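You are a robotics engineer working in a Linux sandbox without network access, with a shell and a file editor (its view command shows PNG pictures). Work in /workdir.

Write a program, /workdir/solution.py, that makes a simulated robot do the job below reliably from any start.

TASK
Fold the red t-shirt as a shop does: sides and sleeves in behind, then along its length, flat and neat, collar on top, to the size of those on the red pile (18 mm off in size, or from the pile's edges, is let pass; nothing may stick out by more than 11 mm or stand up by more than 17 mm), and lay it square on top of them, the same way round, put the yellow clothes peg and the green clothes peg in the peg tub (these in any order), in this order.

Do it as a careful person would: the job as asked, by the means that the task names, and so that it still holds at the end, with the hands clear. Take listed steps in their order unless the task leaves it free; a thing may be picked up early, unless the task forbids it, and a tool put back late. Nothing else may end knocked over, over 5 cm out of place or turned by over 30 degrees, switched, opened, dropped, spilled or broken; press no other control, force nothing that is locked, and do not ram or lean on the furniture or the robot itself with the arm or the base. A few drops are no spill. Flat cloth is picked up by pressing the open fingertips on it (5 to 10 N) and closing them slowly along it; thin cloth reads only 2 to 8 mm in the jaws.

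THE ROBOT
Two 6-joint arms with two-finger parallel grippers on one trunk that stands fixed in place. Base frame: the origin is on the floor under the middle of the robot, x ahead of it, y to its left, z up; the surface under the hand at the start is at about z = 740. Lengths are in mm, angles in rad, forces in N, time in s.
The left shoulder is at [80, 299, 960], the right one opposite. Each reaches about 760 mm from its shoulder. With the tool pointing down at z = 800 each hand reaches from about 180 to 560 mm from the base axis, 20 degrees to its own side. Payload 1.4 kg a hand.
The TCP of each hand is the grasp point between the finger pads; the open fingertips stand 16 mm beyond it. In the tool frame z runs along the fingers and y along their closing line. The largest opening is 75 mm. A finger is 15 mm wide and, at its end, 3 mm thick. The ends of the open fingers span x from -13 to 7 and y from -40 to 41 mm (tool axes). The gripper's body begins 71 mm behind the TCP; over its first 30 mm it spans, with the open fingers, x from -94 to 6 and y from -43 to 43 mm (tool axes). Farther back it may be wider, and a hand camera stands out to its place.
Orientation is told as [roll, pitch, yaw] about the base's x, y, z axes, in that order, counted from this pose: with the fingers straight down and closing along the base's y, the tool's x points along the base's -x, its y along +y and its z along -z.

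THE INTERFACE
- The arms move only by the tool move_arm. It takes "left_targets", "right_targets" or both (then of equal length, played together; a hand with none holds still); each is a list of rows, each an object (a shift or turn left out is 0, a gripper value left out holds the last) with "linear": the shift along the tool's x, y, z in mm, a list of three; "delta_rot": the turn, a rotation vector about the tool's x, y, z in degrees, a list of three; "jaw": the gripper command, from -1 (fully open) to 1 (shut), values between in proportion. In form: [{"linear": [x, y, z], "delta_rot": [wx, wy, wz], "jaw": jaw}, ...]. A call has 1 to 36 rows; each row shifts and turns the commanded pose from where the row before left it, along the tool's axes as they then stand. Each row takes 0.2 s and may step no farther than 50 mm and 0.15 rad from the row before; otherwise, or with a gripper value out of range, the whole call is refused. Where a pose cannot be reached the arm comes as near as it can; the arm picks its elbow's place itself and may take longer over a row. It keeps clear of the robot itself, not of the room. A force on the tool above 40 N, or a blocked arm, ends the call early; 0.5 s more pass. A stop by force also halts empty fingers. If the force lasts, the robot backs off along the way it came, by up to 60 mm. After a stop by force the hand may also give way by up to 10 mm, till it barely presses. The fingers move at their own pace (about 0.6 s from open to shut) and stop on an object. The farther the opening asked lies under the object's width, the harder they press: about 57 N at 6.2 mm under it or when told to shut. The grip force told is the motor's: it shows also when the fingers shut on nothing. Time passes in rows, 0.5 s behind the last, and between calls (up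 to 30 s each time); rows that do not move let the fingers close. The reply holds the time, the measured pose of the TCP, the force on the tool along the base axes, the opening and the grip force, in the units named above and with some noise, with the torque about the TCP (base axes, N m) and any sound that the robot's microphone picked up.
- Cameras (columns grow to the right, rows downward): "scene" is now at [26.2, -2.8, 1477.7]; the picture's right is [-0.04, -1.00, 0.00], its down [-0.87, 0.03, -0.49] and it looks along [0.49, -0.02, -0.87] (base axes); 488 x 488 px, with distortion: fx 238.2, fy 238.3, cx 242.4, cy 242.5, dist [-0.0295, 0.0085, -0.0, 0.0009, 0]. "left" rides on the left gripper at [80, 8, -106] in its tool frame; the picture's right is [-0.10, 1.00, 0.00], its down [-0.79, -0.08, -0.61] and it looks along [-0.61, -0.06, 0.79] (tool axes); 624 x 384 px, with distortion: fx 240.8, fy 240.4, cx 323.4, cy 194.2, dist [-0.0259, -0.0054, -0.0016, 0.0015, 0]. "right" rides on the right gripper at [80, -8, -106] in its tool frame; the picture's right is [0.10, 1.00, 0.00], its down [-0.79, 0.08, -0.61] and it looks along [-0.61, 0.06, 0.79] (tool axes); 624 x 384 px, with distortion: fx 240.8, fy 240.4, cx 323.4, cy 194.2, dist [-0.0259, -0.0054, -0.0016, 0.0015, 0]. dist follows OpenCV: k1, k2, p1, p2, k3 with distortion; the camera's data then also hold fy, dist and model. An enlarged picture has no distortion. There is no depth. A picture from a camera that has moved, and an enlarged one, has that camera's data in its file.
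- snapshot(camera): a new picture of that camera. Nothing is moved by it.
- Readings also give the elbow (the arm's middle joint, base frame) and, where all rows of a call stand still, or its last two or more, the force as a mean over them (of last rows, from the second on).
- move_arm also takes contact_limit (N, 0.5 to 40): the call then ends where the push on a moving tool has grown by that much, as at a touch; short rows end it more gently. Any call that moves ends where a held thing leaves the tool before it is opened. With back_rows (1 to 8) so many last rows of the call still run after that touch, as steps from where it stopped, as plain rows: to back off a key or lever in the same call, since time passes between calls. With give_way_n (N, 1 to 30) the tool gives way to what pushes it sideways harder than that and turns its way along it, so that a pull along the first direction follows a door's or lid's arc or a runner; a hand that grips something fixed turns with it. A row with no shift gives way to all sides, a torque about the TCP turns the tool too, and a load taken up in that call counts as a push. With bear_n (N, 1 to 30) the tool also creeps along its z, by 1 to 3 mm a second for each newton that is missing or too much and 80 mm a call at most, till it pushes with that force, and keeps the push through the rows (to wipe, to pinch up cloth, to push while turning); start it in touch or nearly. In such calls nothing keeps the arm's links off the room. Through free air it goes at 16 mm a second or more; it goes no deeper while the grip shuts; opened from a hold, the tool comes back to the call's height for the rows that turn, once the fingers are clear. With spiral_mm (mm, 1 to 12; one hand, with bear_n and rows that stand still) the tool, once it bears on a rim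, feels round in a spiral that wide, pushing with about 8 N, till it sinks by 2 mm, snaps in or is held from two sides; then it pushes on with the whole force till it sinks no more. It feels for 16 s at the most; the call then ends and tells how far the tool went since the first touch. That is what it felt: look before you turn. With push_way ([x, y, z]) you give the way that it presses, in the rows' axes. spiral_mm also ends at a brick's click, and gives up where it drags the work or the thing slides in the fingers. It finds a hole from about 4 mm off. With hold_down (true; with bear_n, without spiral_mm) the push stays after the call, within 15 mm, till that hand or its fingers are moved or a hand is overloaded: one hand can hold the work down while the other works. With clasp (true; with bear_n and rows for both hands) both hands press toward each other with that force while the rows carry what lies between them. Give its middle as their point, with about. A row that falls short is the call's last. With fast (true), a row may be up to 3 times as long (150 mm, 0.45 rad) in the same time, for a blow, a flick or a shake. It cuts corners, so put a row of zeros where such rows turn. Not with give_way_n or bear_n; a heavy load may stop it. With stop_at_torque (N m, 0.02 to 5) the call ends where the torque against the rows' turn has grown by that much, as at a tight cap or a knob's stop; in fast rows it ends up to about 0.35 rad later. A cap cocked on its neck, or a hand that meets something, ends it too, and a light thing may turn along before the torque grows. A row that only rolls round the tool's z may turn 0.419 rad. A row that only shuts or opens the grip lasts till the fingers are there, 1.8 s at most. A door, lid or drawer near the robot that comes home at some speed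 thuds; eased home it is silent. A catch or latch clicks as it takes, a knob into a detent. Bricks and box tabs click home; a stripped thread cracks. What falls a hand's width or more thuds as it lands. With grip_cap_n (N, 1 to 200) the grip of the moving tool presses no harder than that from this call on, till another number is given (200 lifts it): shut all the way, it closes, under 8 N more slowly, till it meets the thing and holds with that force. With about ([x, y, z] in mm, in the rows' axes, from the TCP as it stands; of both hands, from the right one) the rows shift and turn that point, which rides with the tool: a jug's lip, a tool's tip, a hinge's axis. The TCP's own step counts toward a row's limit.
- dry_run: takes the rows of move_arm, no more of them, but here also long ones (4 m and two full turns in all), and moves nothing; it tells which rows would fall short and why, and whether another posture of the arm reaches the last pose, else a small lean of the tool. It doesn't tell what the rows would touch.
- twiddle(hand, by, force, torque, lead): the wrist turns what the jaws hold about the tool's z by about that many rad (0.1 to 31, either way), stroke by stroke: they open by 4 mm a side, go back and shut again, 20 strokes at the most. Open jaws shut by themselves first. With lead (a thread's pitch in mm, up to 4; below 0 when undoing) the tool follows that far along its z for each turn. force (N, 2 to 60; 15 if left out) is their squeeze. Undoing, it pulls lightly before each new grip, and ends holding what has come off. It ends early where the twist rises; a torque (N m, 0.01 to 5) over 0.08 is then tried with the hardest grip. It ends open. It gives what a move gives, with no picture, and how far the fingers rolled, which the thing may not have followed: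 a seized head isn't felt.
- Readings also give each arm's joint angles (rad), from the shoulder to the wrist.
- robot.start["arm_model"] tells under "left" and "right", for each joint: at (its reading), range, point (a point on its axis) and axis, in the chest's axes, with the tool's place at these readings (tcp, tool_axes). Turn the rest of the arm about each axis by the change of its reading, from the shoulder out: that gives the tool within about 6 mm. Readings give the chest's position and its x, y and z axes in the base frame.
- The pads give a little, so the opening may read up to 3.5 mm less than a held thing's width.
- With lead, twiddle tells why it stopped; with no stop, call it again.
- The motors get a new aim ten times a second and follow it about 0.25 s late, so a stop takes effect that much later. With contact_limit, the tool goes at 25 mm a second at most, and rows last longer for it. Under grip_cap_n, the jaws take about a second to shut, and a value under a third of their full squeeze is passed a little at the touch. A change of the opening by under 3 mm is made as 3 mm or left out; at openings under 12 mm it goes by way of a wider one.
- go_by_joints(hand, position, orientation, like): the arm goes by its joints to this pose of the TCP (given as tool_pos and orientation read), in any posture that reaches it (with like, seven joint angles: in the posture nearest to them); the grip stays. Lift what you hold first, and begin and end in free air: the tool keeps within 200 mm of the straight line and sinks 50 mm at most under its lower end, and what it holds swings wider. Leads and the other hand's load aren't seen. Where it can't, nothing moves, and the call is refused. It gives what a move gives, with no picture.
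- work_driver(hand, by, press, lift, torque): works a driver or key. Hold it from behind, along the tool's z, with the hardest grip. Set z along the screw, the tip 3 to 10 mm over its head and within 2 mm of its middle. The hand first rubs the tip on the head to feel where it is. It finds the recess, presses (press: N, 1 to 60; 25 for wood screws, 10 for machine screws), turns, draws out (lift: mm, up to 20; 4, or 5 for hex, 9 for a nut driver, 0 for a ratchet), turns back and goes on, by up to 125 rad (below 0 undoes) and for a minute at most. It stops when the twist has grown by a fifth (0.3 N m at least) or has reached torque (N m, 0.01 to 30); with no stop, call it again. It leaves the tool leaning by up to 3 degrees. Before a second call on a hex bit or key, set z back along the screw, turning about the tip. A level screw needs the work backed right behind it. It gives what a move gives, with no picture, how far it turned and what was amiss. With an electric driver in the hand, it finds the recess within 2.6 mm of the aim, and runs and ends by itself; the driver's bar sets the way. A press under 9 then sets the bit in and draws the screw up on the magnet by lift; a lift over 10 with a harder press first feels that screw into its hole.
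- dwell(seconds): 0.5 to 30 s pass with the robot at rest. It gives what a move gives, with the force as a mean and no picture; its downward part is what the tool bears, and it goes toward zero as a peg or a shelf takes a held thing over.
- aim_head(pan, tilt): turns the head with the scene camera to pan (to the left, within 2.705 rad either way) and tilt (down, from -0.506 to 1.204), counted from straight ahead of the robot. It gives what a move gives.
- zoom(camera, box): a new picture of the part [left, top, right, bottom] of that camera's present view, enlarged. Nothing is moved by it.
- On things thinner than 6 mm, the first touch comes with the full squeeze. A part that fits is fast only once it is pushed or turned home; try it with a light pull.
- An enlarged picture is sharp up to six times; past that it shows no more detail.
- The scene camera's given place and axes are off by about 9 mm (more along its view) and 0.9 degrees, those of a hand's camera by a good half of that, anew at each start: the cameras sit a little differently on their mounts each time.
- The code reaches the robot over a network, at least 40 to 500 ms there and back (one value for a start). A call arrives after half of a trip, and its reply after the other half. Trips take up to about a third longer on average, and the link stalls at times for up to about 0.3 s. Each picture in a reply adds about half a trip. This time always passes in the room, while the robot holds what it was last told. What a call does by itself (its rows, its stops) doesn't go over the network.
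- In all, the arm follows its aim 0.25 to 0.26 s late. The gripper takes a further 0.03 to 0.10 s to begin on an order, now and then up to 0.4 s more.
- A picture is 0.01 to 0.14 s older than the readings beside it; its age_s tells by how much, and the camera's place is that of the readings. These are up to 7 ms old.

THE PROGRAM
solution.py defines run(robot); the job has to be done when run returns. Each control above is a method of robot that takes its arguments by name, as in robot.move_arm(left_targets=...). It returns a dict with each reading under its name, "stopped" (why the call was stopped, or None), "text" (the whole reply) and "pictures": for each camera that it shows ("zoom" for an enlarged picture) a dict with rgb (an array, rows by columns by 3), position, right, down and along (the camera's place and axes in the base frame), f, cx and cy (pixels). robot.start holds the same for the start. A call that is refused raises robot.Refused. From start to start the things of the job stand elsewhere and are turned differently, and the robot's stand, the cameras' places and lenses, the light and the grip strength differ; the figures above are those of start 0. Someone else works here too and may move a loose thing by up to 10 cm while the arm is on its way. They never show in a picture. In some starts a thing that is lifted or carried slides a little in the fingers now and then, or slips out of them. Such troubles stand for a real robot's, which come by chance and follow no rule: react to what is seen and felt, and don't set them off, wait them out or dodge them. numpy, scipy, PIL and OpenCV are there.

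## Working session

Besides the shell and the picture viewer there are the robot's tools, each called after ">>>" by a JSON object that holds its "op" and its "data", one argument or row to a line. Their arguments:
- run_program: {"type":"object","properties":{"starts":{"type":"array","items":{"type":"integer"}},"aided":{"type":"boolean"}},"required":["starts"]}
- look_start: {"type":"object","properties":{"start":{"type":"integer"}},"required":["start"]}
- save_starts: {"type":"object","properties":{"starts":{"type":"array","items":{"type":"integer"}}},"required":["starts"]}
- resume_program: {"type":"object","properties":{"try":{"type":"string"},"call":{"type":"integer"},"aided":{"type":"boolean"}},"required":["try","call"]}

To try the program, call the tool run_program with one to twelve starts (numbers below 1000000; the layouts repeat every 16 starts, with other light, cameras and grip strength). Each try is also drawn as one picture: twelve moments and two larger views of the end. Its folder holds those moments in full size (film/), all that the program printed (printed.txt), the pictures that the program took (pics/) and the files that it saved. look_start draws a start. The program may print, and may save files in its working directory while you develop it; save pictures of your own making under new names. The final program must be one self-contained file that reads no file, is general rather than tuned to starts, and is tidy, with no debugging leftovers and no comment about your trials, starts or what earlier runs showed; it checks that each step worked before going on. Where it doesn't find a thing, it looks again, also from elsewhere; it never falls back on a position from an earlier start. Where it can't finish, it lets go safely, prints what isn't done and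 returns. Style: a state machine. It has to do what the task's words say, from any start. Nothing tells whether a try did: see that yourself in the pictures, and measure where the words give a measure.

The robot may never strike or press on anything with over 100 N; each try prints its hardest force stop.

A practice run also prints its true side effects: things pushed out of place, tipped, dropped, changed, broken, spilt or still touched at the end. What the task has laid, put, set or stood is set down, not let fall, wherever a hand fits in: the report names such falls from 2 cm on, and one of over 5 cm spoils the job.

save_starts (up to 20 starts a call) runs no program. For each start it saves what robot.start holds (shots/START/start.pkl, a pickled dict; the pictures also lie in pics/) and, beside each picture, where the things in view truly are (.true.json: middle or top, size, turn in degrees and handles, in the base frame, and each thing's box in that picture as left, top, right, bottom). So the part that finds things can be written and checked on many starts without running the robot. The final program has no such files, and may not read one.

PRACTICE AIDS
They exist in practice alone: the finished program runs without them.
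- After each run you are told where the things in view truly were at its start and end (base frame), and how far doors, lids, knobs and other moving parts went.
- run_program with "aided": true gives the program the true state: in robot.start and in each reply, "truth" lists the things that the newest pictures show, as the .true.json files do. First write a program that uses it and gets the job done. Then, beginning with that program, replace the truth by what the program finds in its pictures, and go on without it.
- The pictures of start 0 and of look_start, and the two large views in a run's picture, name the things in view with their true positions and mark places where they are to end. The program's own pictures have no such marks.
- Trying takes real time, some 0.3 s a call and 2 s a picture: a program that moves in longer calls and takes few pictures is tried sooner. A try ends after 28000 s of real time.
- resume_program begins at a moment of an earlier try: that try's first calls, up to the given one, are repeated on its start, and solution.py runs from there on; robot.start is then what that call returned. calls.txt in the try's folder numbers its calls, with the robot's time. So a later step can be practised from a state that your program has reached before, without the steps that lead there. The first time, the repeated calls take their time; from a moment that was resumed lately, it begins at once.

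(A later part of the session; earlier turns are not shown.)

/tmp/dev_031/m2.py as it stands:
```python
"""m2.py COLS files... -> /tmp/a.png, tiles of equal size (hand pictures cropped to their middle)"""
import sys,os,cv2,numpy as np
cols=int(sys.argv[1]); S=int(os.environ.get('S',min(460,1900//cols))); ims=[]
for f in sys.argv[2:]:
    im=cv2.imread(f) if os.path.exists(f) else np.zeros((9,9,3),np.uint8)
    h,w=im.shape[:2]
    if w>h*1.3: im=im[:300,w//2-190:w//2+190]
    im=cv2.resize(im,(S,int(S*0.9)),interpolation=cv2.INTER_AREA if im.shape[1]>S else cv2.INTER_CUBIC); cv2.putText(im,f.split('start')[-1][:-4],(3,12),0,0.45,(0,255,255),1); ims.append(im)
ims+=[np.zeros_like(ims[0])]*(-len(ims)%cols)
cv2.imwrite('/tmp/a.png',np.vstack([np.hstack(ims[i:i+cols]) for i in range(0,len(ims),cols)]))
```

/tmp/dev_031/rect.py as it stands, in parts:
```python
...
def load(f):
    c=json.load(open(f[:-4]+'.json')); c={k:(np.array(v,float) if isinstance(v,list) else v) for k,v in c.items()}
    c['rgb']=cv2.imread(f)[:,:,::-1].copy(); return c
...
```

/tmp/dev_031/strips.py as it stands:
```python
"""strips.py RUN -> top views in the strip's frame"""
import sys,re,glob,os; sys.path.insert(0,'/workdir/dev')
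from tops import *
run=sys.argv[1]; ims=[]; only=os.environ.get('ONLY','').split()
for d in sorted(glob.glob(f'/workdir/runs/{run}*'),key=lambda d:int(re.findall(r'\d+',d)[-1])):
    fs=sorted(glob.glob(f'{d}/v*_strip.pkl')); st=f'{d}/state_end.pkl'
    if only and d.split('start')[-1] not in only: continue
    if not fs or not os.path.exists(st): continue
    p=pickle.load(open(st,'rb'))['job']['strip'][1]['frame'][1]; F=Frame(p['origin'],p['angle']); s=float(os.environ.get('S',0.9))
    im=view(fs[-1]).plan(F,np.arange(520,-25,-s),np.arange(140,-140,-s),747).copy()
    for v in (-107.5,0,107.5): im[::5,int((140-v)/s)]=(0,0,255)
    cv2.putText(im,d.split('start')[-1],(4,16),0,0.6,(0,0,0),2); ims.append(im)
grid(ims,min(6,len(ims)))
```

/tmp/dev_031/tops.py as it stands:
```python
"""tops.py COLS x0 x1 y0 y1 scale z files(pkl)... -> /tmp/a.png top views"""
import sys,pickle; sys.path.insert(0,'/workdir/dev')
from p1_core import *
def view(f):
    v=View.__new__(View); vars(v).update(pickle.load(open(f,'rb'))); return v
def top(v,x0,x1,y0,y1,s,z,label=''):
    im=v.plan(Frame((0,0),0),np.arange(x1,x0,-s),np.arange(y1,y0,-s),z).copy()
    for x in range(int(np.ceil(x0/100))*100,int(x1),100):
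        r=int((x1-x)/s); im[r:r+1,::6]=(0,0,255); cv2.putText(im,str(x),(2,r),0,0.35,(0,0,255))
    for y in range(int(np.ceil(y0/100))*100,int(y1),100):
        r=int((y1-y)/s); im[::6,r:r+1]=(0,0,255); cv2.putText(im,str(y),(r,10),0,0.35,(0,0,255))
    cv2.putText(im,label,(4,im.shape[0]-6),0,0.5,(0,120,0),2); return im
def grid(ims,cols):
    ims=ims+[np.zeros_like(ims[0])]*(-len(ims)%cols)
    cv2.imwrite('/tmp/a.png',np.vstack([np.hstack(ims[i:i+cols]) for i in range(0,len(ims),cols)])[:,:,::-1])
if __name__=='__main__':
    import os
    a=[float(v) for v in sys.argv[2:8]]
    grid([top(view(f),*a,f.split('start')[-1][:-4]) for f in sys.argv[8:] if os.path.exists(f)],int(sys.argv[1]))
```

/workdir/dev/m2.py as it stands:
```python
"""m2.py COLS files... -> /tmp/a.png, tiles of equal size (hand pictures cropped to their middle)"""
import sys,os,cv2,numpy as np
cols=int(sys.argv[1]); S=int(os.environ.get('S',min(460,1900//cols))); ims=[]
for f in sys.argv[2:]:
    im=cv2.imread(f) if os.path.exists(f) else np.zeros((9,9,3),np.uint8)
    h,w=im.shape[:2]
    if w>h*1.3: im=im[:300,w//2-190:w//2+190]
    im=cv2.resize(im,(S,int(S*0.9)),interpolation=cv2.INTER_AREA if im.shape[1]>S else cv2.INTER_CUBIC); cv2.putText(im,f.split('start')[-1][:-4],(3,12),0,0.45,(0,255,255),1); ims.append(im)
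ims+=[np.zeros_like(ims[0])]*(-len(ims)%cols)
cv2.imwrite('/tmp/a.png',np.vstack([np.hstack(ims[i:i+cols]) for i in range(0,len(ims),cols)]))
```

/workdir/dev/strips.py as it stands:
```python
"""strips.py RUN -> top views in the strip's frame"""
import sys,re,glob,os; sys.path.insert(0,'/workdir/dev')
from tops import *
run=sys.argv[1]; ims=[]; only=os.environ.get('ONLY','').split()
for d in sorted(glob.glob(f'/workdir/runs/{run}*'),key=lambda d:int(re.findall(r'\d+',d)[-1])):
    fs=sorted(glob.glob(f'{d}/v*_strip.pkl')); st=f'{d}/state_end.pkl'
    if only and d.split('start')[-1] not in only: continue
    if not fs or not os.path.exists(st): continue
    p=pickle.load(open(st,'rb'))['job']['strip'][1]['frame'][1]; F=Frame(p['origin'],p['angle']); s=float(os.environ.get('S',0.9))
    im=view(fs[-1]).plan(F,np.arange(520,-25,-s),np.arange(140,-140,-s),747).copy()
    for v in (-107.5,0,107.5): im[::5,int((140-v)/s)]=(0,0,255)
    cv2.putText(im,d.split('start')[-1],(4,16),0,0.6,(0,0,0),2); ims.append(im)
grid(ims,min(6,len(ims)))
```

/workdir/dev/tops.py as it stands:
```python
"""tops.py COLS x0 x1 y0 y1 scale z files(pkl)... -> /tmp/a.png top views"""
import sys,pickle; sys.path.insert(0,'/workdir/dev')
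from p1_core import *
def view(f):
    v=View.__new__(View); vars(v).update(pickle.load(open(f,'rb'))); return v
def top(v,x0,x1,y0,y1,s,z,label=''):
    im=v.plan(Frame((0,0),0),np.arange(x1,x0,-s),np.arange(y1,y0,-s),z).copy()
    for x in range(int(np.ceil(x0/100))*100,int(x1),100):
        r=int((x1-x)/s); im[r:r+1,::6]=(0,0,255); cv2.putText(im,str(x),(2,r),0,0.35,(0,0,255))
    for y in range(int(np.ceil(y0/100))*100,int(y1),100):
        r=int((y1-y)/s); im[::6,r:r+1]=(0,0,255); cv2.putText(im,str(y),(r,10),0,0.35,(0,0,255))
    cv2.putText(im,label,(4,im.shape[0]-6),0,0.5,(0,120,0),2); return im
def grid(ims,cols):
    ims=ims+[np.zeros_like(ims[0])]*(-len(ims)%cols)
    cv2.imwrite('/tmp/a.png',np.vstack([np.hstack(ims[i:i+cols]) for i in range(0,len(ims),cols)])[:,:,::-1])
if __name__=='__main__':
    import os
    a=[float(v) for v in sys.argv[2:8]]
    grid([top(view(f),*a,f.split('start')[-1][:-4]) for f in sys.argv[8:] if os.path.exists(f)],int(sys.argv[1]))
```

View /workdir/runs/034_start79/film.png

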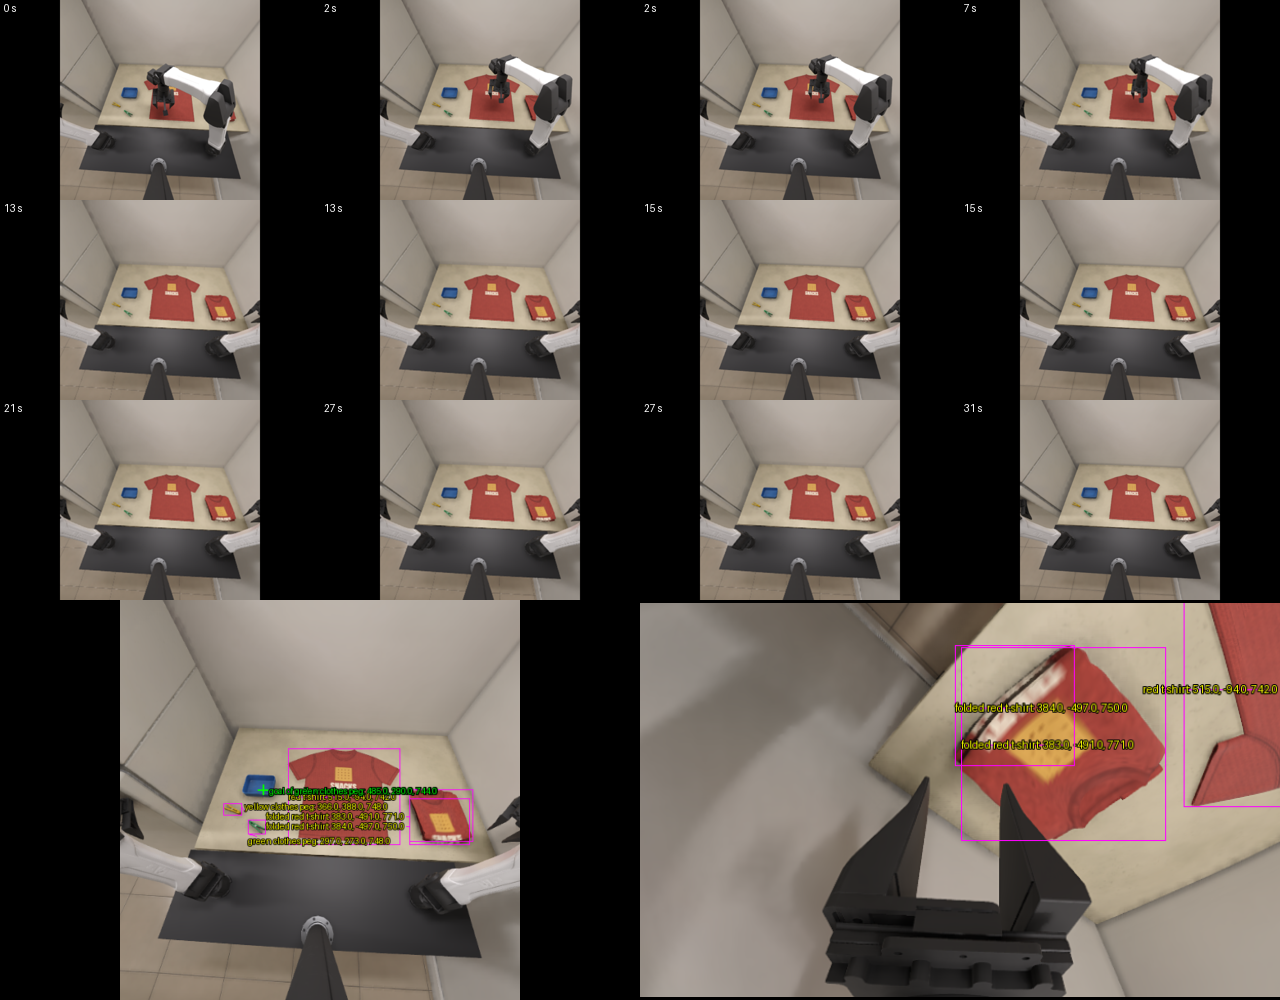

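```bash
cd /workdir; ls shots; python3 - <<'E'
import pickle,glob,numpy as np
np.set_printoptions(precision=2,suppress=True,linewidth=200)
for d in sorted(glob.glob('shots/*'),key=lambda d:int(d.split('/')[1])):
    s=pickle.load(open(d+'/start.pkl','rb'))
    print(d,'L',np.round(s['left_tool_pos']),np.array(s['left_orientation']),np.array(s['left_joint angles']),np.round(s['left_elbow']),'R',np.round(s['right_tool_pos']),np.array(s['right_joint angles'])[[0,1,3]])
E
cat dev/clear2.py | head -80
```

```text
0
1
10
11
12
13
14
15
2
3
4
5
6
7
8
9
shots/0 L [302. 291. 995.] [ 0.01  0.01 -0.  ] [0.04 0.06 0.   1.7  1.39 1.58 0.04] [  96.  299. 1224.] R [270.  10. 952.] [0.89 0.51 1.3 ]
shots/1 L [306. 128. 978.] [-0.01  0.   -0.02] [0.53 0.24 0.   1.56 1.33 1.56 0.52] [ 132.  257. 1216.] R [257. -86. 996.] [0.73 0.19 1.55]
shots/2 L [312. 114. 951.] [-0.01  0.   -0.02] [0.56 0.3  0.   1.59 1.24 1.56 0.55] [ 143.  248. 1212.] R [ 348. -185.  951.] [0.33 0.31 1.59]
shots/3 L [320.  85. 952.] [-0.01  0.   -0.01] [0.61 0.39 0.   1.47 1.28 1.56 0.6 ] [ 158.  231. 1204.] R [ 358. -163.  951.] [0.38 0.37 1.5 ]
shots/4 L [264.  63. 975.] [-0.01  0.01 -0.01] [0.76 0.27 0.   1.54 1.33 1.56 0.75] [ 125.  238. 1214.] R [ 306. -301.  972.] [0.   0.07 1.78]
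shots/5 L [317.  97. 950.] [-0.01  0.01 -0.01] [0.59 0.35 0.   1.52 1.26 1.56 0.57] [ 153.  238. 1208.] R [ 354. -171.  951.] [0.36 0.35 1.53]
shots/6 L [317. 112. 951.] [ 0.01 -0.01 -0.01] [0.56 0.32 0.   1.57 1.25 1.58 0.56] [ 147.  245. 1211.] R [ 352. -174.  951.] [0.35 0.34 1.55]
shots/7 L [357. 167. 950.] [-0.    0.   -0.01] [0.37 0.36 0.   1.51 1.27 1.57 0.36] [ 166.  259. 1207.] R [ 357. -165.  951.] [0.38 0.37 1.5 ]
shots/8 L [288. 273. 984.] [ 0.01  0.   -0.01] [0.11 0.01 0.   1.8  1.33 1.58 0.1 ] [  81.  298. 1224.] R [268. -41. 996.] [0.8  0.35 1.35]
shots/9 L [ 258.  302. 1022.] [ 0.01  0.   -0.  ] [-0.   -0.1   0.    1.75  1.49  1.58 -0.  ] [  53.  300. 1223.] R [269.  11. 952.] [0.89 0.51 1.29]
shots/10 L [311. 115. 951.] [-0.01  0.   -0.01] [0.56 0.29 0.   1.6  1.24 1.56 0.55] [ 142.  249. 1213.] R [ 348. -179.  951.] [0.34 0.33 1.56]
shots/11 L [316.  99. 952.] [-0.01  0.01 -0.02] [0.59 0.34 0.   1.53 1.26 1.56 0.57] [ 151.  240. 1208.] R [ 357. -166.  951.] [0.37 0.37 1.51]
shots/12 L [365. 223. 951.] [ 0.01 -0.   -0.01] [0.22 0.33 0.   1.55 1.26 1.58 0.21] [ 163.  277. 1210.] R [ 309. -126.  986.] [0.54 0.26 1.51]
shots/13 L [314. 120. 951.] [ 0.01 -0.01 -0.01] [0.55 0.29 0.   1.61 1.24 1.58 0.54] [ 142.  250. 1213.] R [ 294. -156.  992.] [0.47 0.16 1.61]
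shots/14 L [283. 276. 950.] [-0. -0. -0.] [ 0.09 -0.01  0.    1.95  1.2   1.57  0.09] [  78.  298. 1224.] R [271. -21. 952.] [0.83 0.41 1.44]
shots/15 L [ 301.  257. 1023.] [ 0. -0. -0.] [0.15 0.07 0.   1.58 1.49 1.57 0.15] [  98.  294. 1223.] R [270. -23. 951.] [0.83 0.41 1.45]
import sys; sys.path.insert(0,'/workdir/dev')
from clear import *
def bodygap(arm,q,P,which=False):
    a,i=spheres(arm,q); k=i>=2; a,i=a[k],i[k]
    rad=np.r_[0,0,P[:6]][i]
    tcp,tool,p,ax=arm.chain(q)
    e=np.c_[a[:,0]-P[6],np.abs(a[:,1])-P[11],a[:,2]-P[7]]; plate=np.linalg.norm(np.maximum(e,0),axis=1)+np.minimum(e.max(1),0)-rad
    col=np.linalg.norm(a-np.c_[np.tile(arm.base+[P[10],0],(len(a),1)),np.clip(a[:,2],800,960)],axis=1)-rad-P[8]
    seg=p[2]-p[1]; t=np.clip((a-p[1])@seg/(seg@seg),0,1); up=np.linalg.norm(a-p[1]-t[:,None]*seg,axis=1)-rad-P[9]; up[i<3]=999
    M=np.c_[plate,col,up]; k=np.unravel_index(M.argmin(),M.shape)
    return (M.min(),NAMES[i[k[0]]],('plate','col','upper')[k[1]]) if which else M.min()
P0=np.array([47,43,30,20,20,15,165,838,60,45,0.,490])
if __name__=='__main__':
    from t_probe import *
    H=[];F=[]
    for A,k,Q,f,t in D:
        if k=='body':
            s=list(Q)[0]
            if f and f[0]==1: continue
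            if f: H.append((A[s],Q[s][f[0]-1],f[1]))
            else: F.append((A[s],Q[s][-1]))
    print(Counter(h[2] for h in H),len(F))
    r=least_squares(lambda r:np.r_[[bodygap(h[0],h[1],r)+5 for h in H],[min(0,bodygap(*h,r)) for h in F],(r-P0)/5],P0,loss='soft_l1',f_scale=5).x; print(r)
    G=[bodygap(h[0],h[1],r,True) for h in H]; print(np.percentile([g[0] for g in G],[0,5,25,50,75,95,100])); print(Counter(g[1:] for g in G))
    for g,h in zip(G,H):
        if abs(g[0]+5)>18: tcp,tool=h[0].chain(h[1])[:2]; print(round(g[0]),g[1:],h[0].side,tcp,tool[:,2]*10,tool[:,0]*10,h[1],h[2])
    print(np.sort([bodygap(*h,r) for h in F]))
```

>>> {"op": "save_starts", "data": {
  "starts": [79,95,111,127,71,74,75,78]
}}

```text
shots/79: start.pkl, pics/000_scene.true.json, pics/000_right.true.json, pics/000_left.true.json
shots/95: start.pkl, pics/000_scene.true.json, pics/000_right.true.json, pics/000_left.true.json
shots/111: start.pkl, pics/000_scene.true.json, pics/000_right.true.json, pics/000_left.true.json
shots/127: start.pkl, pics/000_scene.true.json, pics/000_right.true.json, pics/000_left.true.json
shots/71: start.pkl, pics/000_scene.true.json, pics/000_right.true.json, pics/000_left.true.json
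shots/74: start.pkl, pics/000_scene.true.json, pics/000_right.true.json, pics/000_left.true.json
shots/75: start.pkl, pics/000_scene.true.json, pics/000_right.true.json, pics/000_left.true.json
shots/78: start.pkl, pics/000_scene.true.json, pics/000_right.true.json, pics/000_left.true.json
```

```bash
cd /workdir; python3 - <<'E'
import pickle,glob,numpy as np
np.set_printoptions(precision=2,suppress=True,linewidth=200)
for d in sorted(glob.glob('shots/*'),key=lambda d:int(d.split('/')[1]))[16:]:
    s=pickle.load(open(d+'/start.pkl','rb'))
    print(d,'L',np.round(s['left_tool_pos']),np.array(s['left_orientation']),np.array(s['left_joint angles']),np.round(s['left_elbow']),'R',np.round(s['right_tool_pos']),np.array(s['right_joint angles'])[[0,1,3]])
E
python3 dev/m2.py 2 shots/79/pics/000_scene.png shots/79/pics/000_left.png shots/15/pics/000_scene.png shots/15/pics/000_left.png; cat runs/034_start79/calls.txt | head -5; grep -h "^  #2 " runs/034_start79/log.txt
```

```text
shots/71 L [339. 201. 950.] [-0.    0.   -0.01] [0.3  0.26 0.   1.65 1.23 1.57 0.29] [ 143.  275. 1215.] R [316. -99. 951.] [0.59 0.35 1.53]
shots/74 L [ 265.   69. 1002.] [ 0.   -0.01 -0.01] [0.75 0.26 0.   1.44 1.44 1.58 0.74] [ 124.  240. 1215.] R [ 308. -124.  951.] [0.55 0.28 1.62]
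shots/75 L [263.  69. 997.] [-0.   -0.   -0.01] [0.75 0.26 0.   1.47 1.41 1.57 0.74] [ 123.  241. 1215.] R [ 306. -127.  951.] [0.53 0.26 1.65]
shots/78 L [ 296.  261. 1022.] [-0.   -0.   -0.01] [0.14 0.05 0.   1.61 1.48 1.57 0.13] [  93.  295. 1224.] R [271. -14. 951.] [0.84 0.43 1.41]
shots/79 L [138. 630. 950.] [-0.01  0.01 -0.02] [-1.21  0.31  0.    1.58  1.26  1.58 -1.23] [  96.  395. 1211.] R [270.  -7. 952.] [0.85 0.45 1.38]
shots/95 L [ 314.  240. 1000.] [ 0.   -0.   -0.01] [0.2  0.12 0.   1.62 1.4  1.57 0.19] [ 111.  290. 1222.] R [270. -28. 951.] [0.82 0.39 1.48]
shots/111 L [288. 271. 950.] [ 0.01 -0.   -0.01] [0.11 0.01 0.   1.93 1.2  1.58 0.1 ] [  84.  297. 1224.] R [269. -27. 952.] [0.82 0.39 1.47]
shots/127 L [290. 266. 983.] [-0.01  0.   -0.01] [0.12 0.02 0.   1.8  1.33 1.56 0.11] [  84.  297. 1224.] R [269. -27. 993.] [0.82 0.39 1.3 ]
1 0.2 s dry_run
2 2.0 s move_arm
3 2.4 s snapshot
4 4.0 s dwell
5 5.4 s move_arm
  #2 t=2.0 move_arm 18  l:w74.9 F[-0.5, 1.8, 0.2] r:w74.9 F[-4.5, 1.2, -0.7] stopped in row 5 (left hand): the arm was blocked (forearm on something outside); the commanded pose is now the measured one the left forearm leant on something, up to 33 N | hardest press of base, trunk or arm so far: 31 N | stops so far: 1 | stopped in row 5 (left hand): the arm was blocked (forearm on something outside); the commanded pose is now the measured one
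```

View /tmp/a.png

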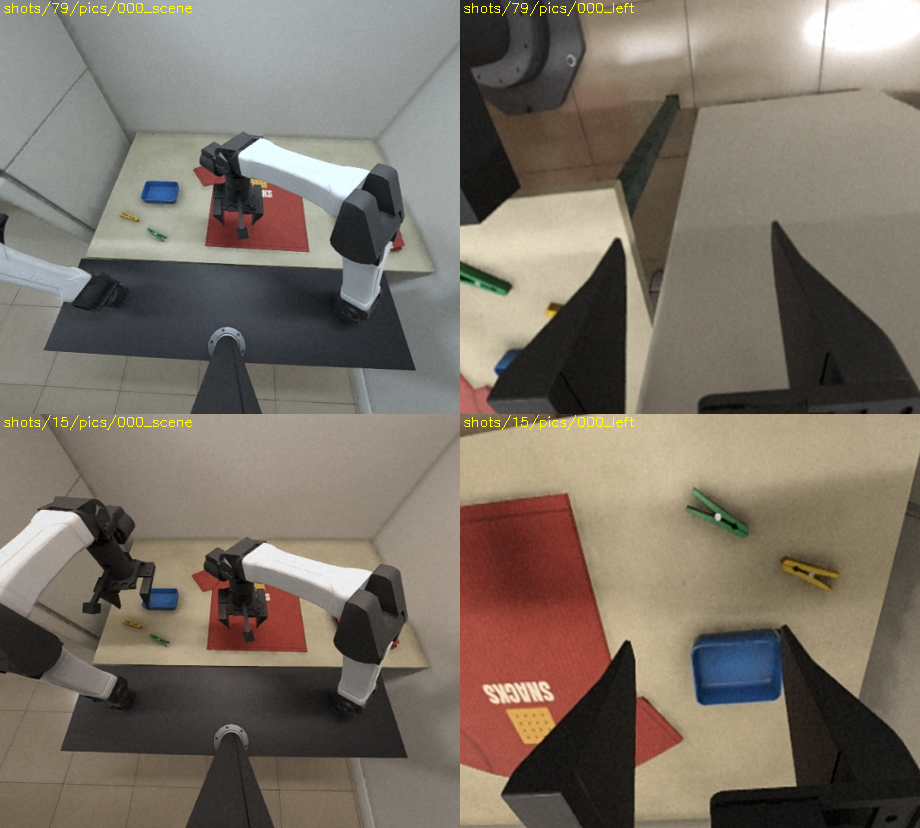

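```bash
cd /workdir; cat dev/onpile.py | head -40; cat dev/sides.py; grep -h "REL\|packet" runs/034_start*/log.txt | cut -c1-250; python3 dev/onpile.py 034
```

```text
"""onpile.py RUN [GLOB] [z] -> top views in the pile's frame (as the program saw it)"""
import sys,re,glob,os; sys.path.insert(0,'/workdir/dev')
from tops import *
run=sys.argv[1]; name=sys.argv[2] if len(sys.argv)>2 else 'v*_load'; z=float(sys.argv[3]) if len(sys.argv)>3 else 793; ims=[]
only=os.environ.get('ONLY','').split()
for d in sorted(glob.glob(f'/workdir/runs/{run}*'),key=lambda d:int(re.findall(r'\d+',d)[-1])):
    fs=sorted(glob.glob(f'{d}/{name}.pkl')); st=f'{d}/state_check_shirt.pkl'
    if only and d.split('start')[-1] not in only: continue
    if not fs or not os.path.exists(st): continue
    p=pickle.load(open(st,'rb'))['job']['pile'][1]; F=Frame(p['origin'],p['angle']); s=float(os.environ.get('S',0.75))
    im=view(fs[0]).plan(F,np.arange(170,-170,-s),np.arange(160,-160,-s),z).copy()
    for g,c in ((0,(0,0,255)),(18,(0,160,0))):
        cv2.rectangle(im,(int((160-107.5-g)/s),int((170-122-g)/s)),(int((160+107.5+g)/s),int((170+122+g)/s)),c,1)
    cv2.putText(im,d.split('start')[-1],(4,16),0,0.6,(0,0,0),2); ims.append(im)
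grid(ims,min(int(os.environ.get('C',4)),len(ims)))
"""sides.py RUN NAME: side views, rectified onto the pile's middle plane"""
import sys,re,glob,os; sys.path.insert(0,'/workdir/dev')
from tops import *
ims=[]
for d in sorted(glob.glob(f'/workdir/runs/{sys.argv[1]}*'),key=lambda d:int(re.findall(r'\d+',d)[-1])):
    f=f'{d}/{sys.argv[2]}.pkl'
    if not os.path.exists(f): continue
    p=pickle.load(open(f'{d}/state_check_shirt.pkl','rb'))['job']['pile'][1]; F=Frame(p['origin'],p['angle']); v=view(f); s=0.6
    us,zs=np.arange(190,-190,-s),np.arange(850,715,-s); U,Z=np.meshgrid(us,zs)
    P=np.dstack([F.world(np.stack([U,0*U+float(os.environ.get('V',40))],-1)),Z]); px=v.project(P).astype(np.float32)
    im=cv2.remap(v.rgb,px[...,0],px[...,1],cv2.INTER_CUBIC)
    for z in (781,802,819): im[int((850-z)/s),::6]=(0,0,255)
    cv2.putText(im,d.split('start')[-1]+f' cam z {v.place[2]:.0f}',(4,16),0,0.6,(0,0,0),2); ims.append(im)
grid(ims,3)
packet [-131.8 -121.5] [125.5 129.9] [257.3 251.5] print [-40.8  18.2]
REL laid centre [-14, 7, 793] corners [[92, -94, 785], [86, 130, 792], [-125, 107, 804], [-118, -112, 794]] own [[102, 94, 790], [85, -53, 792], [44, 8, 790], [30, 0, 796]]
REL end centre [-12, 5, 793] corners [[87, 127, 797], [-118, 103, 812], [-119, -112, 795], [93, -96, 783]] own [[104, 90, 789], [86, -56, 792], [46, 5, 791], [32, -4, 796]]
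packet [-122.4 -124.6] [131.1 115.1] [253.4 239.7] print [-49.9  11.4]
REL laid centre [-9, 5, 793] corners [[110, -87, 780], [122, 109, 791], [-106, 112, 807], [-119, -102, 804]] own [[133, 78, 788], [110, -38, 788], [47, 10, 797], [21, -31, 795]]
REL end centre [-10, 5, 793] corners [[110, -87, 779], [119, 115, 783], [-109, 111, 805], [-119, -101, 806]] own [[131, 84, 787], [110, -38, 788], [47, 10, 794], [17, -29, 795]]
packet [-116.9 -105.2] [133.7 110.1] [250.6 215.3] print [-25.1  11.6]
REL laid centre [-1, 7, 795] corners [[116, -88, 804], [117, 102, 786], [-99, 110, 809], [-111, -92, 805]] own [[105, 18, 790], [101, -24, 793], [43, 51, 800], [35, -47, 800]]
REL end centre [-1, 4, 795] corners [[116, -92, 801], [114, 100, 790], [-95, 109, 805], [-113, -92, 801]] own [[105, 17, 790], [101, -25, 792], [43, 49, 798], [35, -49, 797]]
packet [-124.2 -109. ] [123.6 109.8] [247.8 218.8] print [-29.   -8.1]
REL laid centre [-6, -2, 795] corners [[117, -96, 796], [110, 95, 786], [-101, 99, 808], [-119, -93, 808]] own [[96, 32, 786], [90, -8, 799], [45, 51, 793], [36, -47, 807]]
REL end centre [-6, -6, 794] corners [[117, -102, 795], [109, 90, 798], [-95, 97, 806], [-121, -95, 805]] own [[96, 30, 785], [90, -13, 798], [45, 47, 792], [34, -52, 806]]
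packet [-130.3 -104.7] [135.3 129.4] [265.6 234.2] print [-35.5  22.7]
REL laid centre [-6, 11, 793] corners [[92, -89, 788], [96, 126, 769], [-110, 114, 804], [-105, -92, 798]] own [[105, 23, 792], [102, -48, 790], [47, 38, 798], [40, -27, 803]]
REL end centre [-7, 11, 793] corners [[92, 127, 768], [-112, 110, 804], [-107, -94, 797], [91, -88, 787]] own [[102, 24, 791], [101, -47, 789], [44, 38, 798], [39, -26, 804]]
packet [-134.3  -97.9] [130.  112.4] [264.3 210.3] print [-36.9  14.9]
REL laid centre [-6, 7, 795] corners [[112, -72, 809], [125, 88, 784], [-101, 102, 802], [-110, -87, 806]] own [[115, 37, 792], [107, -28, 789], [50, 9, 801], [19, -50, 811]]
REL end centre [-6, -7, 795] corners [[127, 82, 788], [-89, 100, 805], [-116, -92, 802], [106, -99, 798]] own [[113, 30, 789], [109, -44, 790], [51, -6, 800], [16, -69, 805]]
packet [-132.5  -96.7] [137.8 109.5] [270.3 206.2] print [-31.5  -2.6]
REL laid centre [-2, 4, 796] corners [[105, -97, 790], [116, 86, 808], [-98, 105, 803], [-109, -85, 804]] own [[111, 34, 786], [103, 11, 787], [52, -33, 791], [30, -54, 805]]
REL end centre [-3, 0, 796] corners [[118, 70, 788], [-92, 99, 810], [-112, -86, 800], [103, -102, 787]] own [[111, 33, 783], [104, 9, 787], [52, -35, 791], [30, -58, 804]]
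packet [-125.8 -112.3] [130.  111.7] [255.8 224. ] print [-32.4  13. ]
REL laid centre [-10, 5, 795] corners [[114, -79, 808], [107, 101, 789], [-105, 112, 800], [-113, -94, 801]] own [[101, 38, 783], [90, -39, 793], [40, 14, 789], [16, -27, 807]]
REL end centre [-9, 1, 794] corners [[114, -82, 808], [101, 104, 783], [-105, 108, 804], [-112, -98, 800]] own [[100, 38, 783], [91, -40, 792], [40, 12, 788], [16, -30, 805]]
packet [-127.4  -98.1] [129.3 109.4] [256.8 207.4] print [-36.    7.7]
REL laid centre [-9, 6, 796] corners [[114, -79, 803], [103, 100, 791], [-107, 105, 799], [-110, -90, 799]] own [[77, 22, 788], [101, -9, 797], [25, 71, 793], [29, -48, 801]]
REL end centre [-10, 4, 795] corners [[106, -86, 805], [97, 97, 791], [-109, 102, 799], [-111, -91, 796]] own [[78, 21, 791], [100, -11, 795], [24, 70, 793], [23, -48, 799]]
packet [-129.5 -103.5] [121.8 109.7] [251.3 213.2] print [-25.8  -0.7]
REL laid centre [-10, 3, 796] corners [[111, -96, 792], [109, 104, 795], [-107, 103, 804], [-112, -90, 798]] own [[105, 47, 788], [85, -42, 786], [50, 15, 786], [45, -28, 812]]
REL end centre [-10, 2, 795] corners [[111, -96, 792], [110, 102, 796], [-104, 103, 807], [-112, -90, 798]] own [[104, 46, 788], [84, -43, 786], [50, 13, 787], [45, -31, 811]]
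packet [-137.3 -125. ] [122.8 128.9] [260.1 254. ] print [-47.8  13.1]
REL laid centre [-9, 3, 794] corners [[86, -105, 799], [78, 127, 776], [-119, 106, 799], [-97, -106, 797]] own [[103, 21, 792], [89, -27, 791], [68, -17, 805], [38, 22, 799]]
REL end centre [-11, -21, 794] corners [[104, -110, 787], [78, 95, 797], [-107, 84, 807], [-108, -123, 805]] own [[102, 15, 784], [88, -48, 791], [66, -48, 802], [37, 8, 789]]
```

View /tmp/a.png

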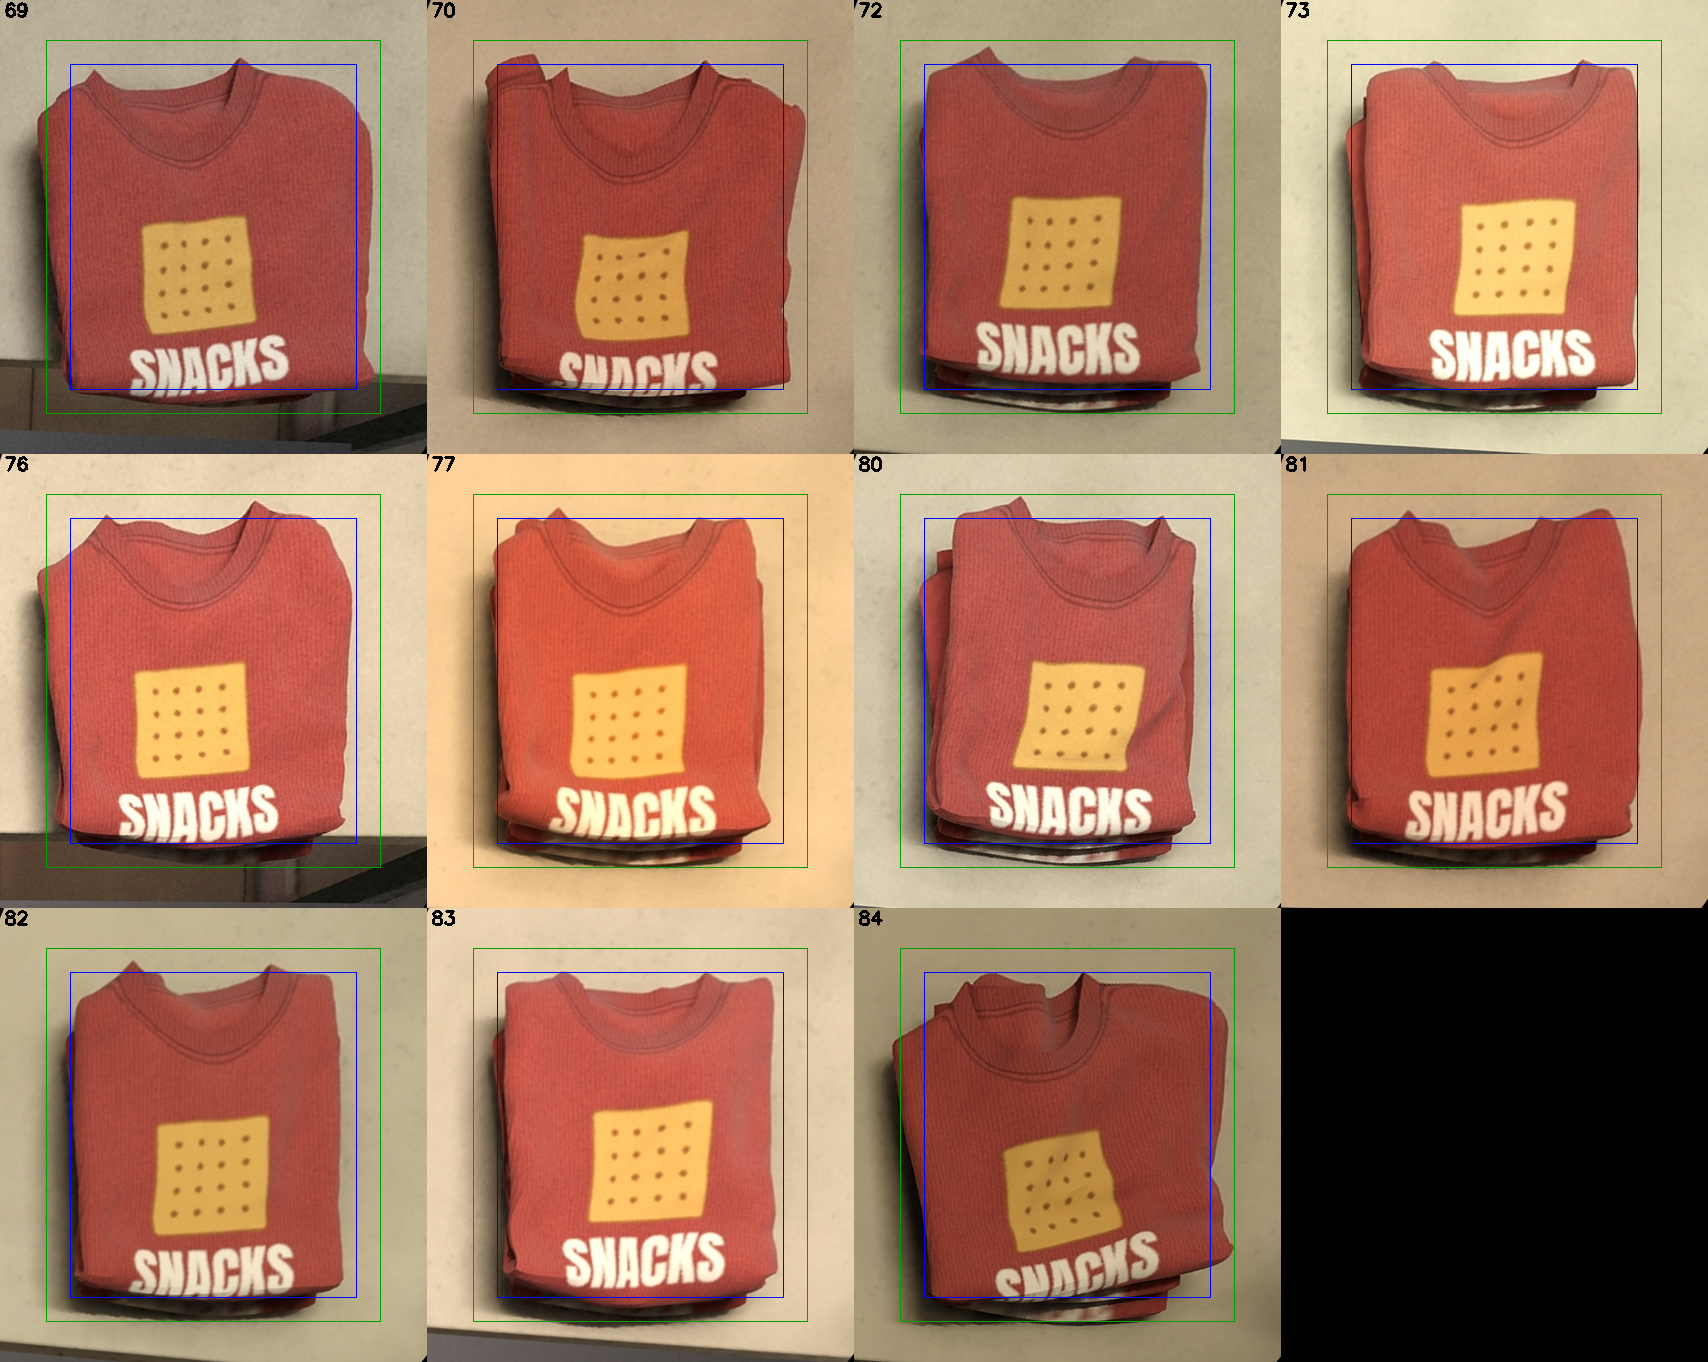

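```bash
cd /workdir; python3 dev/strips.py 034; for s in 69 70 72 73 76 77 80 81 82 83 84; do echo == $s; grep -h "^pinch\|^closed\|upper\|barred\|seen.*strip\|strip widths\|misfit" runs/034_start$s/log.txt | head -12 | cut -c1-200 | grep -v "^closed.*right.*xx" | awk '/misfit/{next} {print}' | head -9; done
```

```text
== 69
pinch left [ 297.3 -182.2  744.2] [-24.7  14.3]
closed left [-4.3  6.  -0.3] 1.5 [ 1.3 -0.5  8.7]
pinch left [ 305.3 -182.4  744.6] [-24.7  17.2]
closed left [-0.9  7.4 -0.1] 3.2 [-0.5  0.8 10.5]
upper [ 244.2 -182.4  772.5] [ 670.1 -193.5] [ 658.3 -162.5] 6.277214457632989 0.9259259259259259
pinch right [ 658.3 -162.5  746.2] [10.9 31.5]
closed right [-4.5 -1.7 -1.3] 2.8 [-1.2 -0.5  9.1]
pinch right [ 658.3 -162.5  746.2] [16.7 31.5]
closed right [-3.7 -1.5 -1.8] 3.5 [-3.2 -1.2 10.3]
== 70
pinch left [ 208.7 -143.7  745.9] [ 11.3 -28.6]
closed left [-1.8  1.4  0.7] 4.4 [0.4 0.  8.7]
pinch right [ 625.7 -144.7  745.5] [10.7 25.8]
closed right [-7.3  0.4 -5.1] 3.0 [-4.9 -1.7  6. ]
seen v06_strip scene [206.8 -84.4] -1.5 top_z 765.0 neck [479, 21, 742] own [[0, 43, 742], [15, -23, 742], [391, 34, 741], [386, -46, 750]]
strip widths [206.  219.3] length 502.33663686832836 edges [ 106.7 -108.6]
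pinch left [468.6 -32.7 747.5] [-91.5  28.6]
pinch right [ 465.5 -152.   747.5] [88.5 28.6]
closed left [-2.9  4.3 -2.6] 7.8 [-2.   1.4  8.4]
== 72
pinch left [246.8   6.1 743.9] [ -0.2 -11.5]
closed left [-1.8  1.8  2.6] 3.1 [-1.1  0.2  9.7]
upper [215.    6.1 875.6] [600.8   4.9] [622.6  28.9] 7.966277336450296 1.0
upper [215.    6.1 935.4] [588.9  24.1] [584.5  39.5] 11.369597031095395 1.0
pinch right [584.5  39.5 746.5] [26.5 34.4]
closed right [-1.1 -2.2 -1.2] 3.0 [-3.7 -4.1  8.1]
seen v07_strip scene [213.1 -89.6] 1.1 top_z 764.0 neck [474, 6, 742] own [[-5, 56, 742], [4, -21, 741], [383, 62, 741], [378, -61, 753]]
strip widths [200.4 195.4] length 486.4692834886444 edges [ 98.6 -99.3]
pinch left [456.6 -34.1 747.5] [-88.9  28.6]
== 73
pinch left [208.3   7.8 745.9] [ -2.  -28.6]
closed left [ 0.7 -0.5  1.4] 3.7 [-0.2 -1.   8.4]
upper [215.    7.9 889.8] [584.5  32. ] [597.5  50. ] 7.536897476083156 1.0
upper [215.    7.9 929.9] [574.7  47. ] [562.1  63.6] 10.655459483347828 1.0
pinch right [562.1  63.6 746.2] [34.1 31.5]
closed right [-1.7 -0.1 -0.6] 3.9 [-0.1 -0.9  9.9]
seen v07_strip scene [209.6 -79.8] 0.0 top_z 761.0 neck [473, -3, 742] own [[-1, 43, 742], [2, -8, 741], [378, 73, 741], [387, -51, 751]]
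strip widths [195.5 193.8] length 484.87766231559687 edges [ 96.8 -97.8]
pinch left [452.4 -30.8 747.5] [-90.   28.6]
== 76
pinch left [302.  -86.8 742.5] [ 1.7 -0. ]
closed left [-2.3 -0.9  2.3] 3.1 [-2.5  2.5  7.3]
upper [215.  -86.8 802.2] [638.8 -76.7] [641.6 -38.3] 7.8574081876633155 1.0
upper [215.  -86.8 845.6] [622.7 -40.9] [630.7 -36.2] 9.351265255331707 1.0
pinch right [630.7 -36.2 746.5] [20.2 34.4]
closed right [-6.  -0.8 -2.1] 4.8 [-4.6 -2.4  9.1]
seen v09_strip scene [258.8 -72.4] -4.5 top_z 763.0 neck [469, 12, 742] own [[0, 45, 742], [2, -31, 742], [371, 51, 741], [388, -43, 755]]
strip widths [203.5 210.3] length 484.4219989360821 edges [ 102.7 -106.4]
pinch left [504.8 -36.7 747.5] [-94.5  28.6]
== 77
pinch left [ 243.  -143.3  743.9] [ -0.2 -11.5]
closed left [-5.   3.   2.3] 5.4 [-1.6  1.2  9. ]
upper [ 230.  -143.3  772.5] [ 660.  -144.8] [ 672.5 -134.1] 2.1365778587945194 1.0
upper [ 215.  -143.3  772.6] [ 657.5 -134.7] [ 647.5 -129.7] 3.118472530956491 1.0
pinch right [ 647.5 -129.7  746.2] [12.2 31.5]
closed right [-2.5 -1.5 -4.4] 2.7 [3.3 0.8 8.4]
seen v08_strip scene [213.3 -90.4] 1.5 top_z 766.0 neck [476, -3, 742] own [[-6, 46, 742], [1, -23, 741], [399, 29, 741], [381, -64, 752]]
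strip widths [205.4 177.3] length 493.4170782500227 edges [ 93.7 -97.5]
pinch left [463.4 -37.8 747.5] [-88.5  28.6]
== 80
pinch left [218.5  -8.9 744.9] [ -2.1 -20.1]
closed left [-1.7 -0.9  3. ] 4.2 [-1.1  2.8  9.8]
upper [215.   -8.8 844.6] [616.2 -23.3] [636.8 -22.7] 1.9116182399231803 0.9876543209876543
upper [215.   -8.8 885.5] [615.8 -23.4] [615.4 -10.5] 3.9286903727157383 1.0
pinch right [615.4 -10.5 746.5] [20.4 34.4]
closed right [-4.5 -1.2 -3.9] 3.6 [2.2 1.  7.8]
seen v07_strip scene [213.5 -83.6] 0.8 top_z 767.0 neck [476, -6, 742] own [[-3, 40, 742], [2, -14, 741], [391, 15, 741], [379, -64, 754]]
strip widths [200.  180.7] length 492.222598384877 edges [ 94.5 -96.4]
pinch left [463.1 -33.2 747.5] [-89.2  28.6]
== 81
pinch left [208.3 -83.2 745.9] [ -4.3 -28.6]
closed left [-3.8  3.   1.3] 2.8 [-0.6  0.4  8.5]
pinch right [629.2 -72.7 746.2] [15.7 31.5]
closed right [-3.8  1.6 -2.3] 3.0 [-2.7 -1.1  7.2]
seen v07_strip scene [212.3 -84.7] -0.5 top_z 768.0 neck [472, 10, 742] own [[-7, 46, 742], [5, -37, 742], [389, 32, 741], [379, -52, 759]]
strip widths [212.5 208.5] length 488.66299150845606 edges [ 105.3 -106.8]
pinch left [459.5 -29.7 747.5] [-90.5  28.6]
pinch right [ 458.4 -145.9  747.5] [89.5 28.6]
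closed left [-4.5  4.  -3.7] 8.1 [ 1.2 -1.1  9.6]
== 82
pinch left [ 260.9 -161.2  743.2] [11.5 -5.7]
closed left [-1.5  0.1  2.1] 5.3 [-1.5  1.9  9.5]
upper [ 229.8 -161.1  772.5] [ 663.9 -161.2] [ 663.  -146.9] 2.324065945449978 1.0
pinch right [ 663.  -146.9  746.5] [10.7 34.4]
closed right [-3.7 -3.7 -2.8] 2.9 [2.2 1.1 8.6]
seen v08_strip scene [213.7 -88.5] 0.9 top_z 761.0 neck [475, 4, 742] own [[-1, 35, 742], [0, -20, 741], [386, 69, 741], [387, -62, 747]]
strip widths [195.9 190.3] length 490.5663843621382 edges [ 95.9 -97.3]
pinch left [461.5 -36.8 747.5] [-89.1  28.6]
pinch right [ 463.  -133.8  747.5] [-269.1   28.6]
== 83
pinch left [ 255.9 -143.4  743.5] [ 0.4 -8.6]
closed left [-0.7 -0.8  1.3] 4.4 [ 1.  -2.1  9.2]
upper [ 224.9 -143.4  772.5] [ 658.9 -140.4] [ 657.5 -124. ] 3.7034880046682197 1.0
pinch right [ 657.5 -124.   746.5] [12.6 34.4]
closed right [-6.8 -0.4 -4.6] 4.2 [-3.2 -1.3  6.6]
seen v08_strip scene [209.7 -86.3] 0.6 top_z 766.0 neck [473, 3, 742] own [[-2, 51, 742], [1, -33, 741], [401, 27, 741], [378, -46, 753]]
strip widths [204.6 199.3] length 487.33006700316764 edges [ 101.  -102.7]
pinch left [454.4 -30.7 747.5] [-89.4  28.6]
pinch right [ 455.6 -138.3  747.5] [-269.4   28.6]
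== 84
pinch left [ 243.4 -193.2  743.5] [27.2 -8.6]
closed left [-2.5  2.1  1.5] 3.7 [ 0.4 -0.9  7.9]
pinch right [ 680.2 -204.6  746.5] [ 5.7 34.4]
closed right [-5.2  1.2 -3.6] 4.2 [-4.6 -1.5  6.6]
seen v07_strip scene [ 213.3 -124.3] -1.2 top_z 768.0 neck [474, 18, 742] own [[-2, 46, 742], [11, -30, 741], [392, 17, 741], [385, -42, 754]]
strip widths [203.7 228.3] length 494.14721042159294 edges [ 108.2 -110. ]
pinch left [466.7 -69.6 747.5] [-91.2  28.6]
pinch right [ 464.1 -192.   747.5] [88.8 28.6]
closed left [-2.5  1.6 -1.6] 5.9 [-2.1  1.7  9.2]
```

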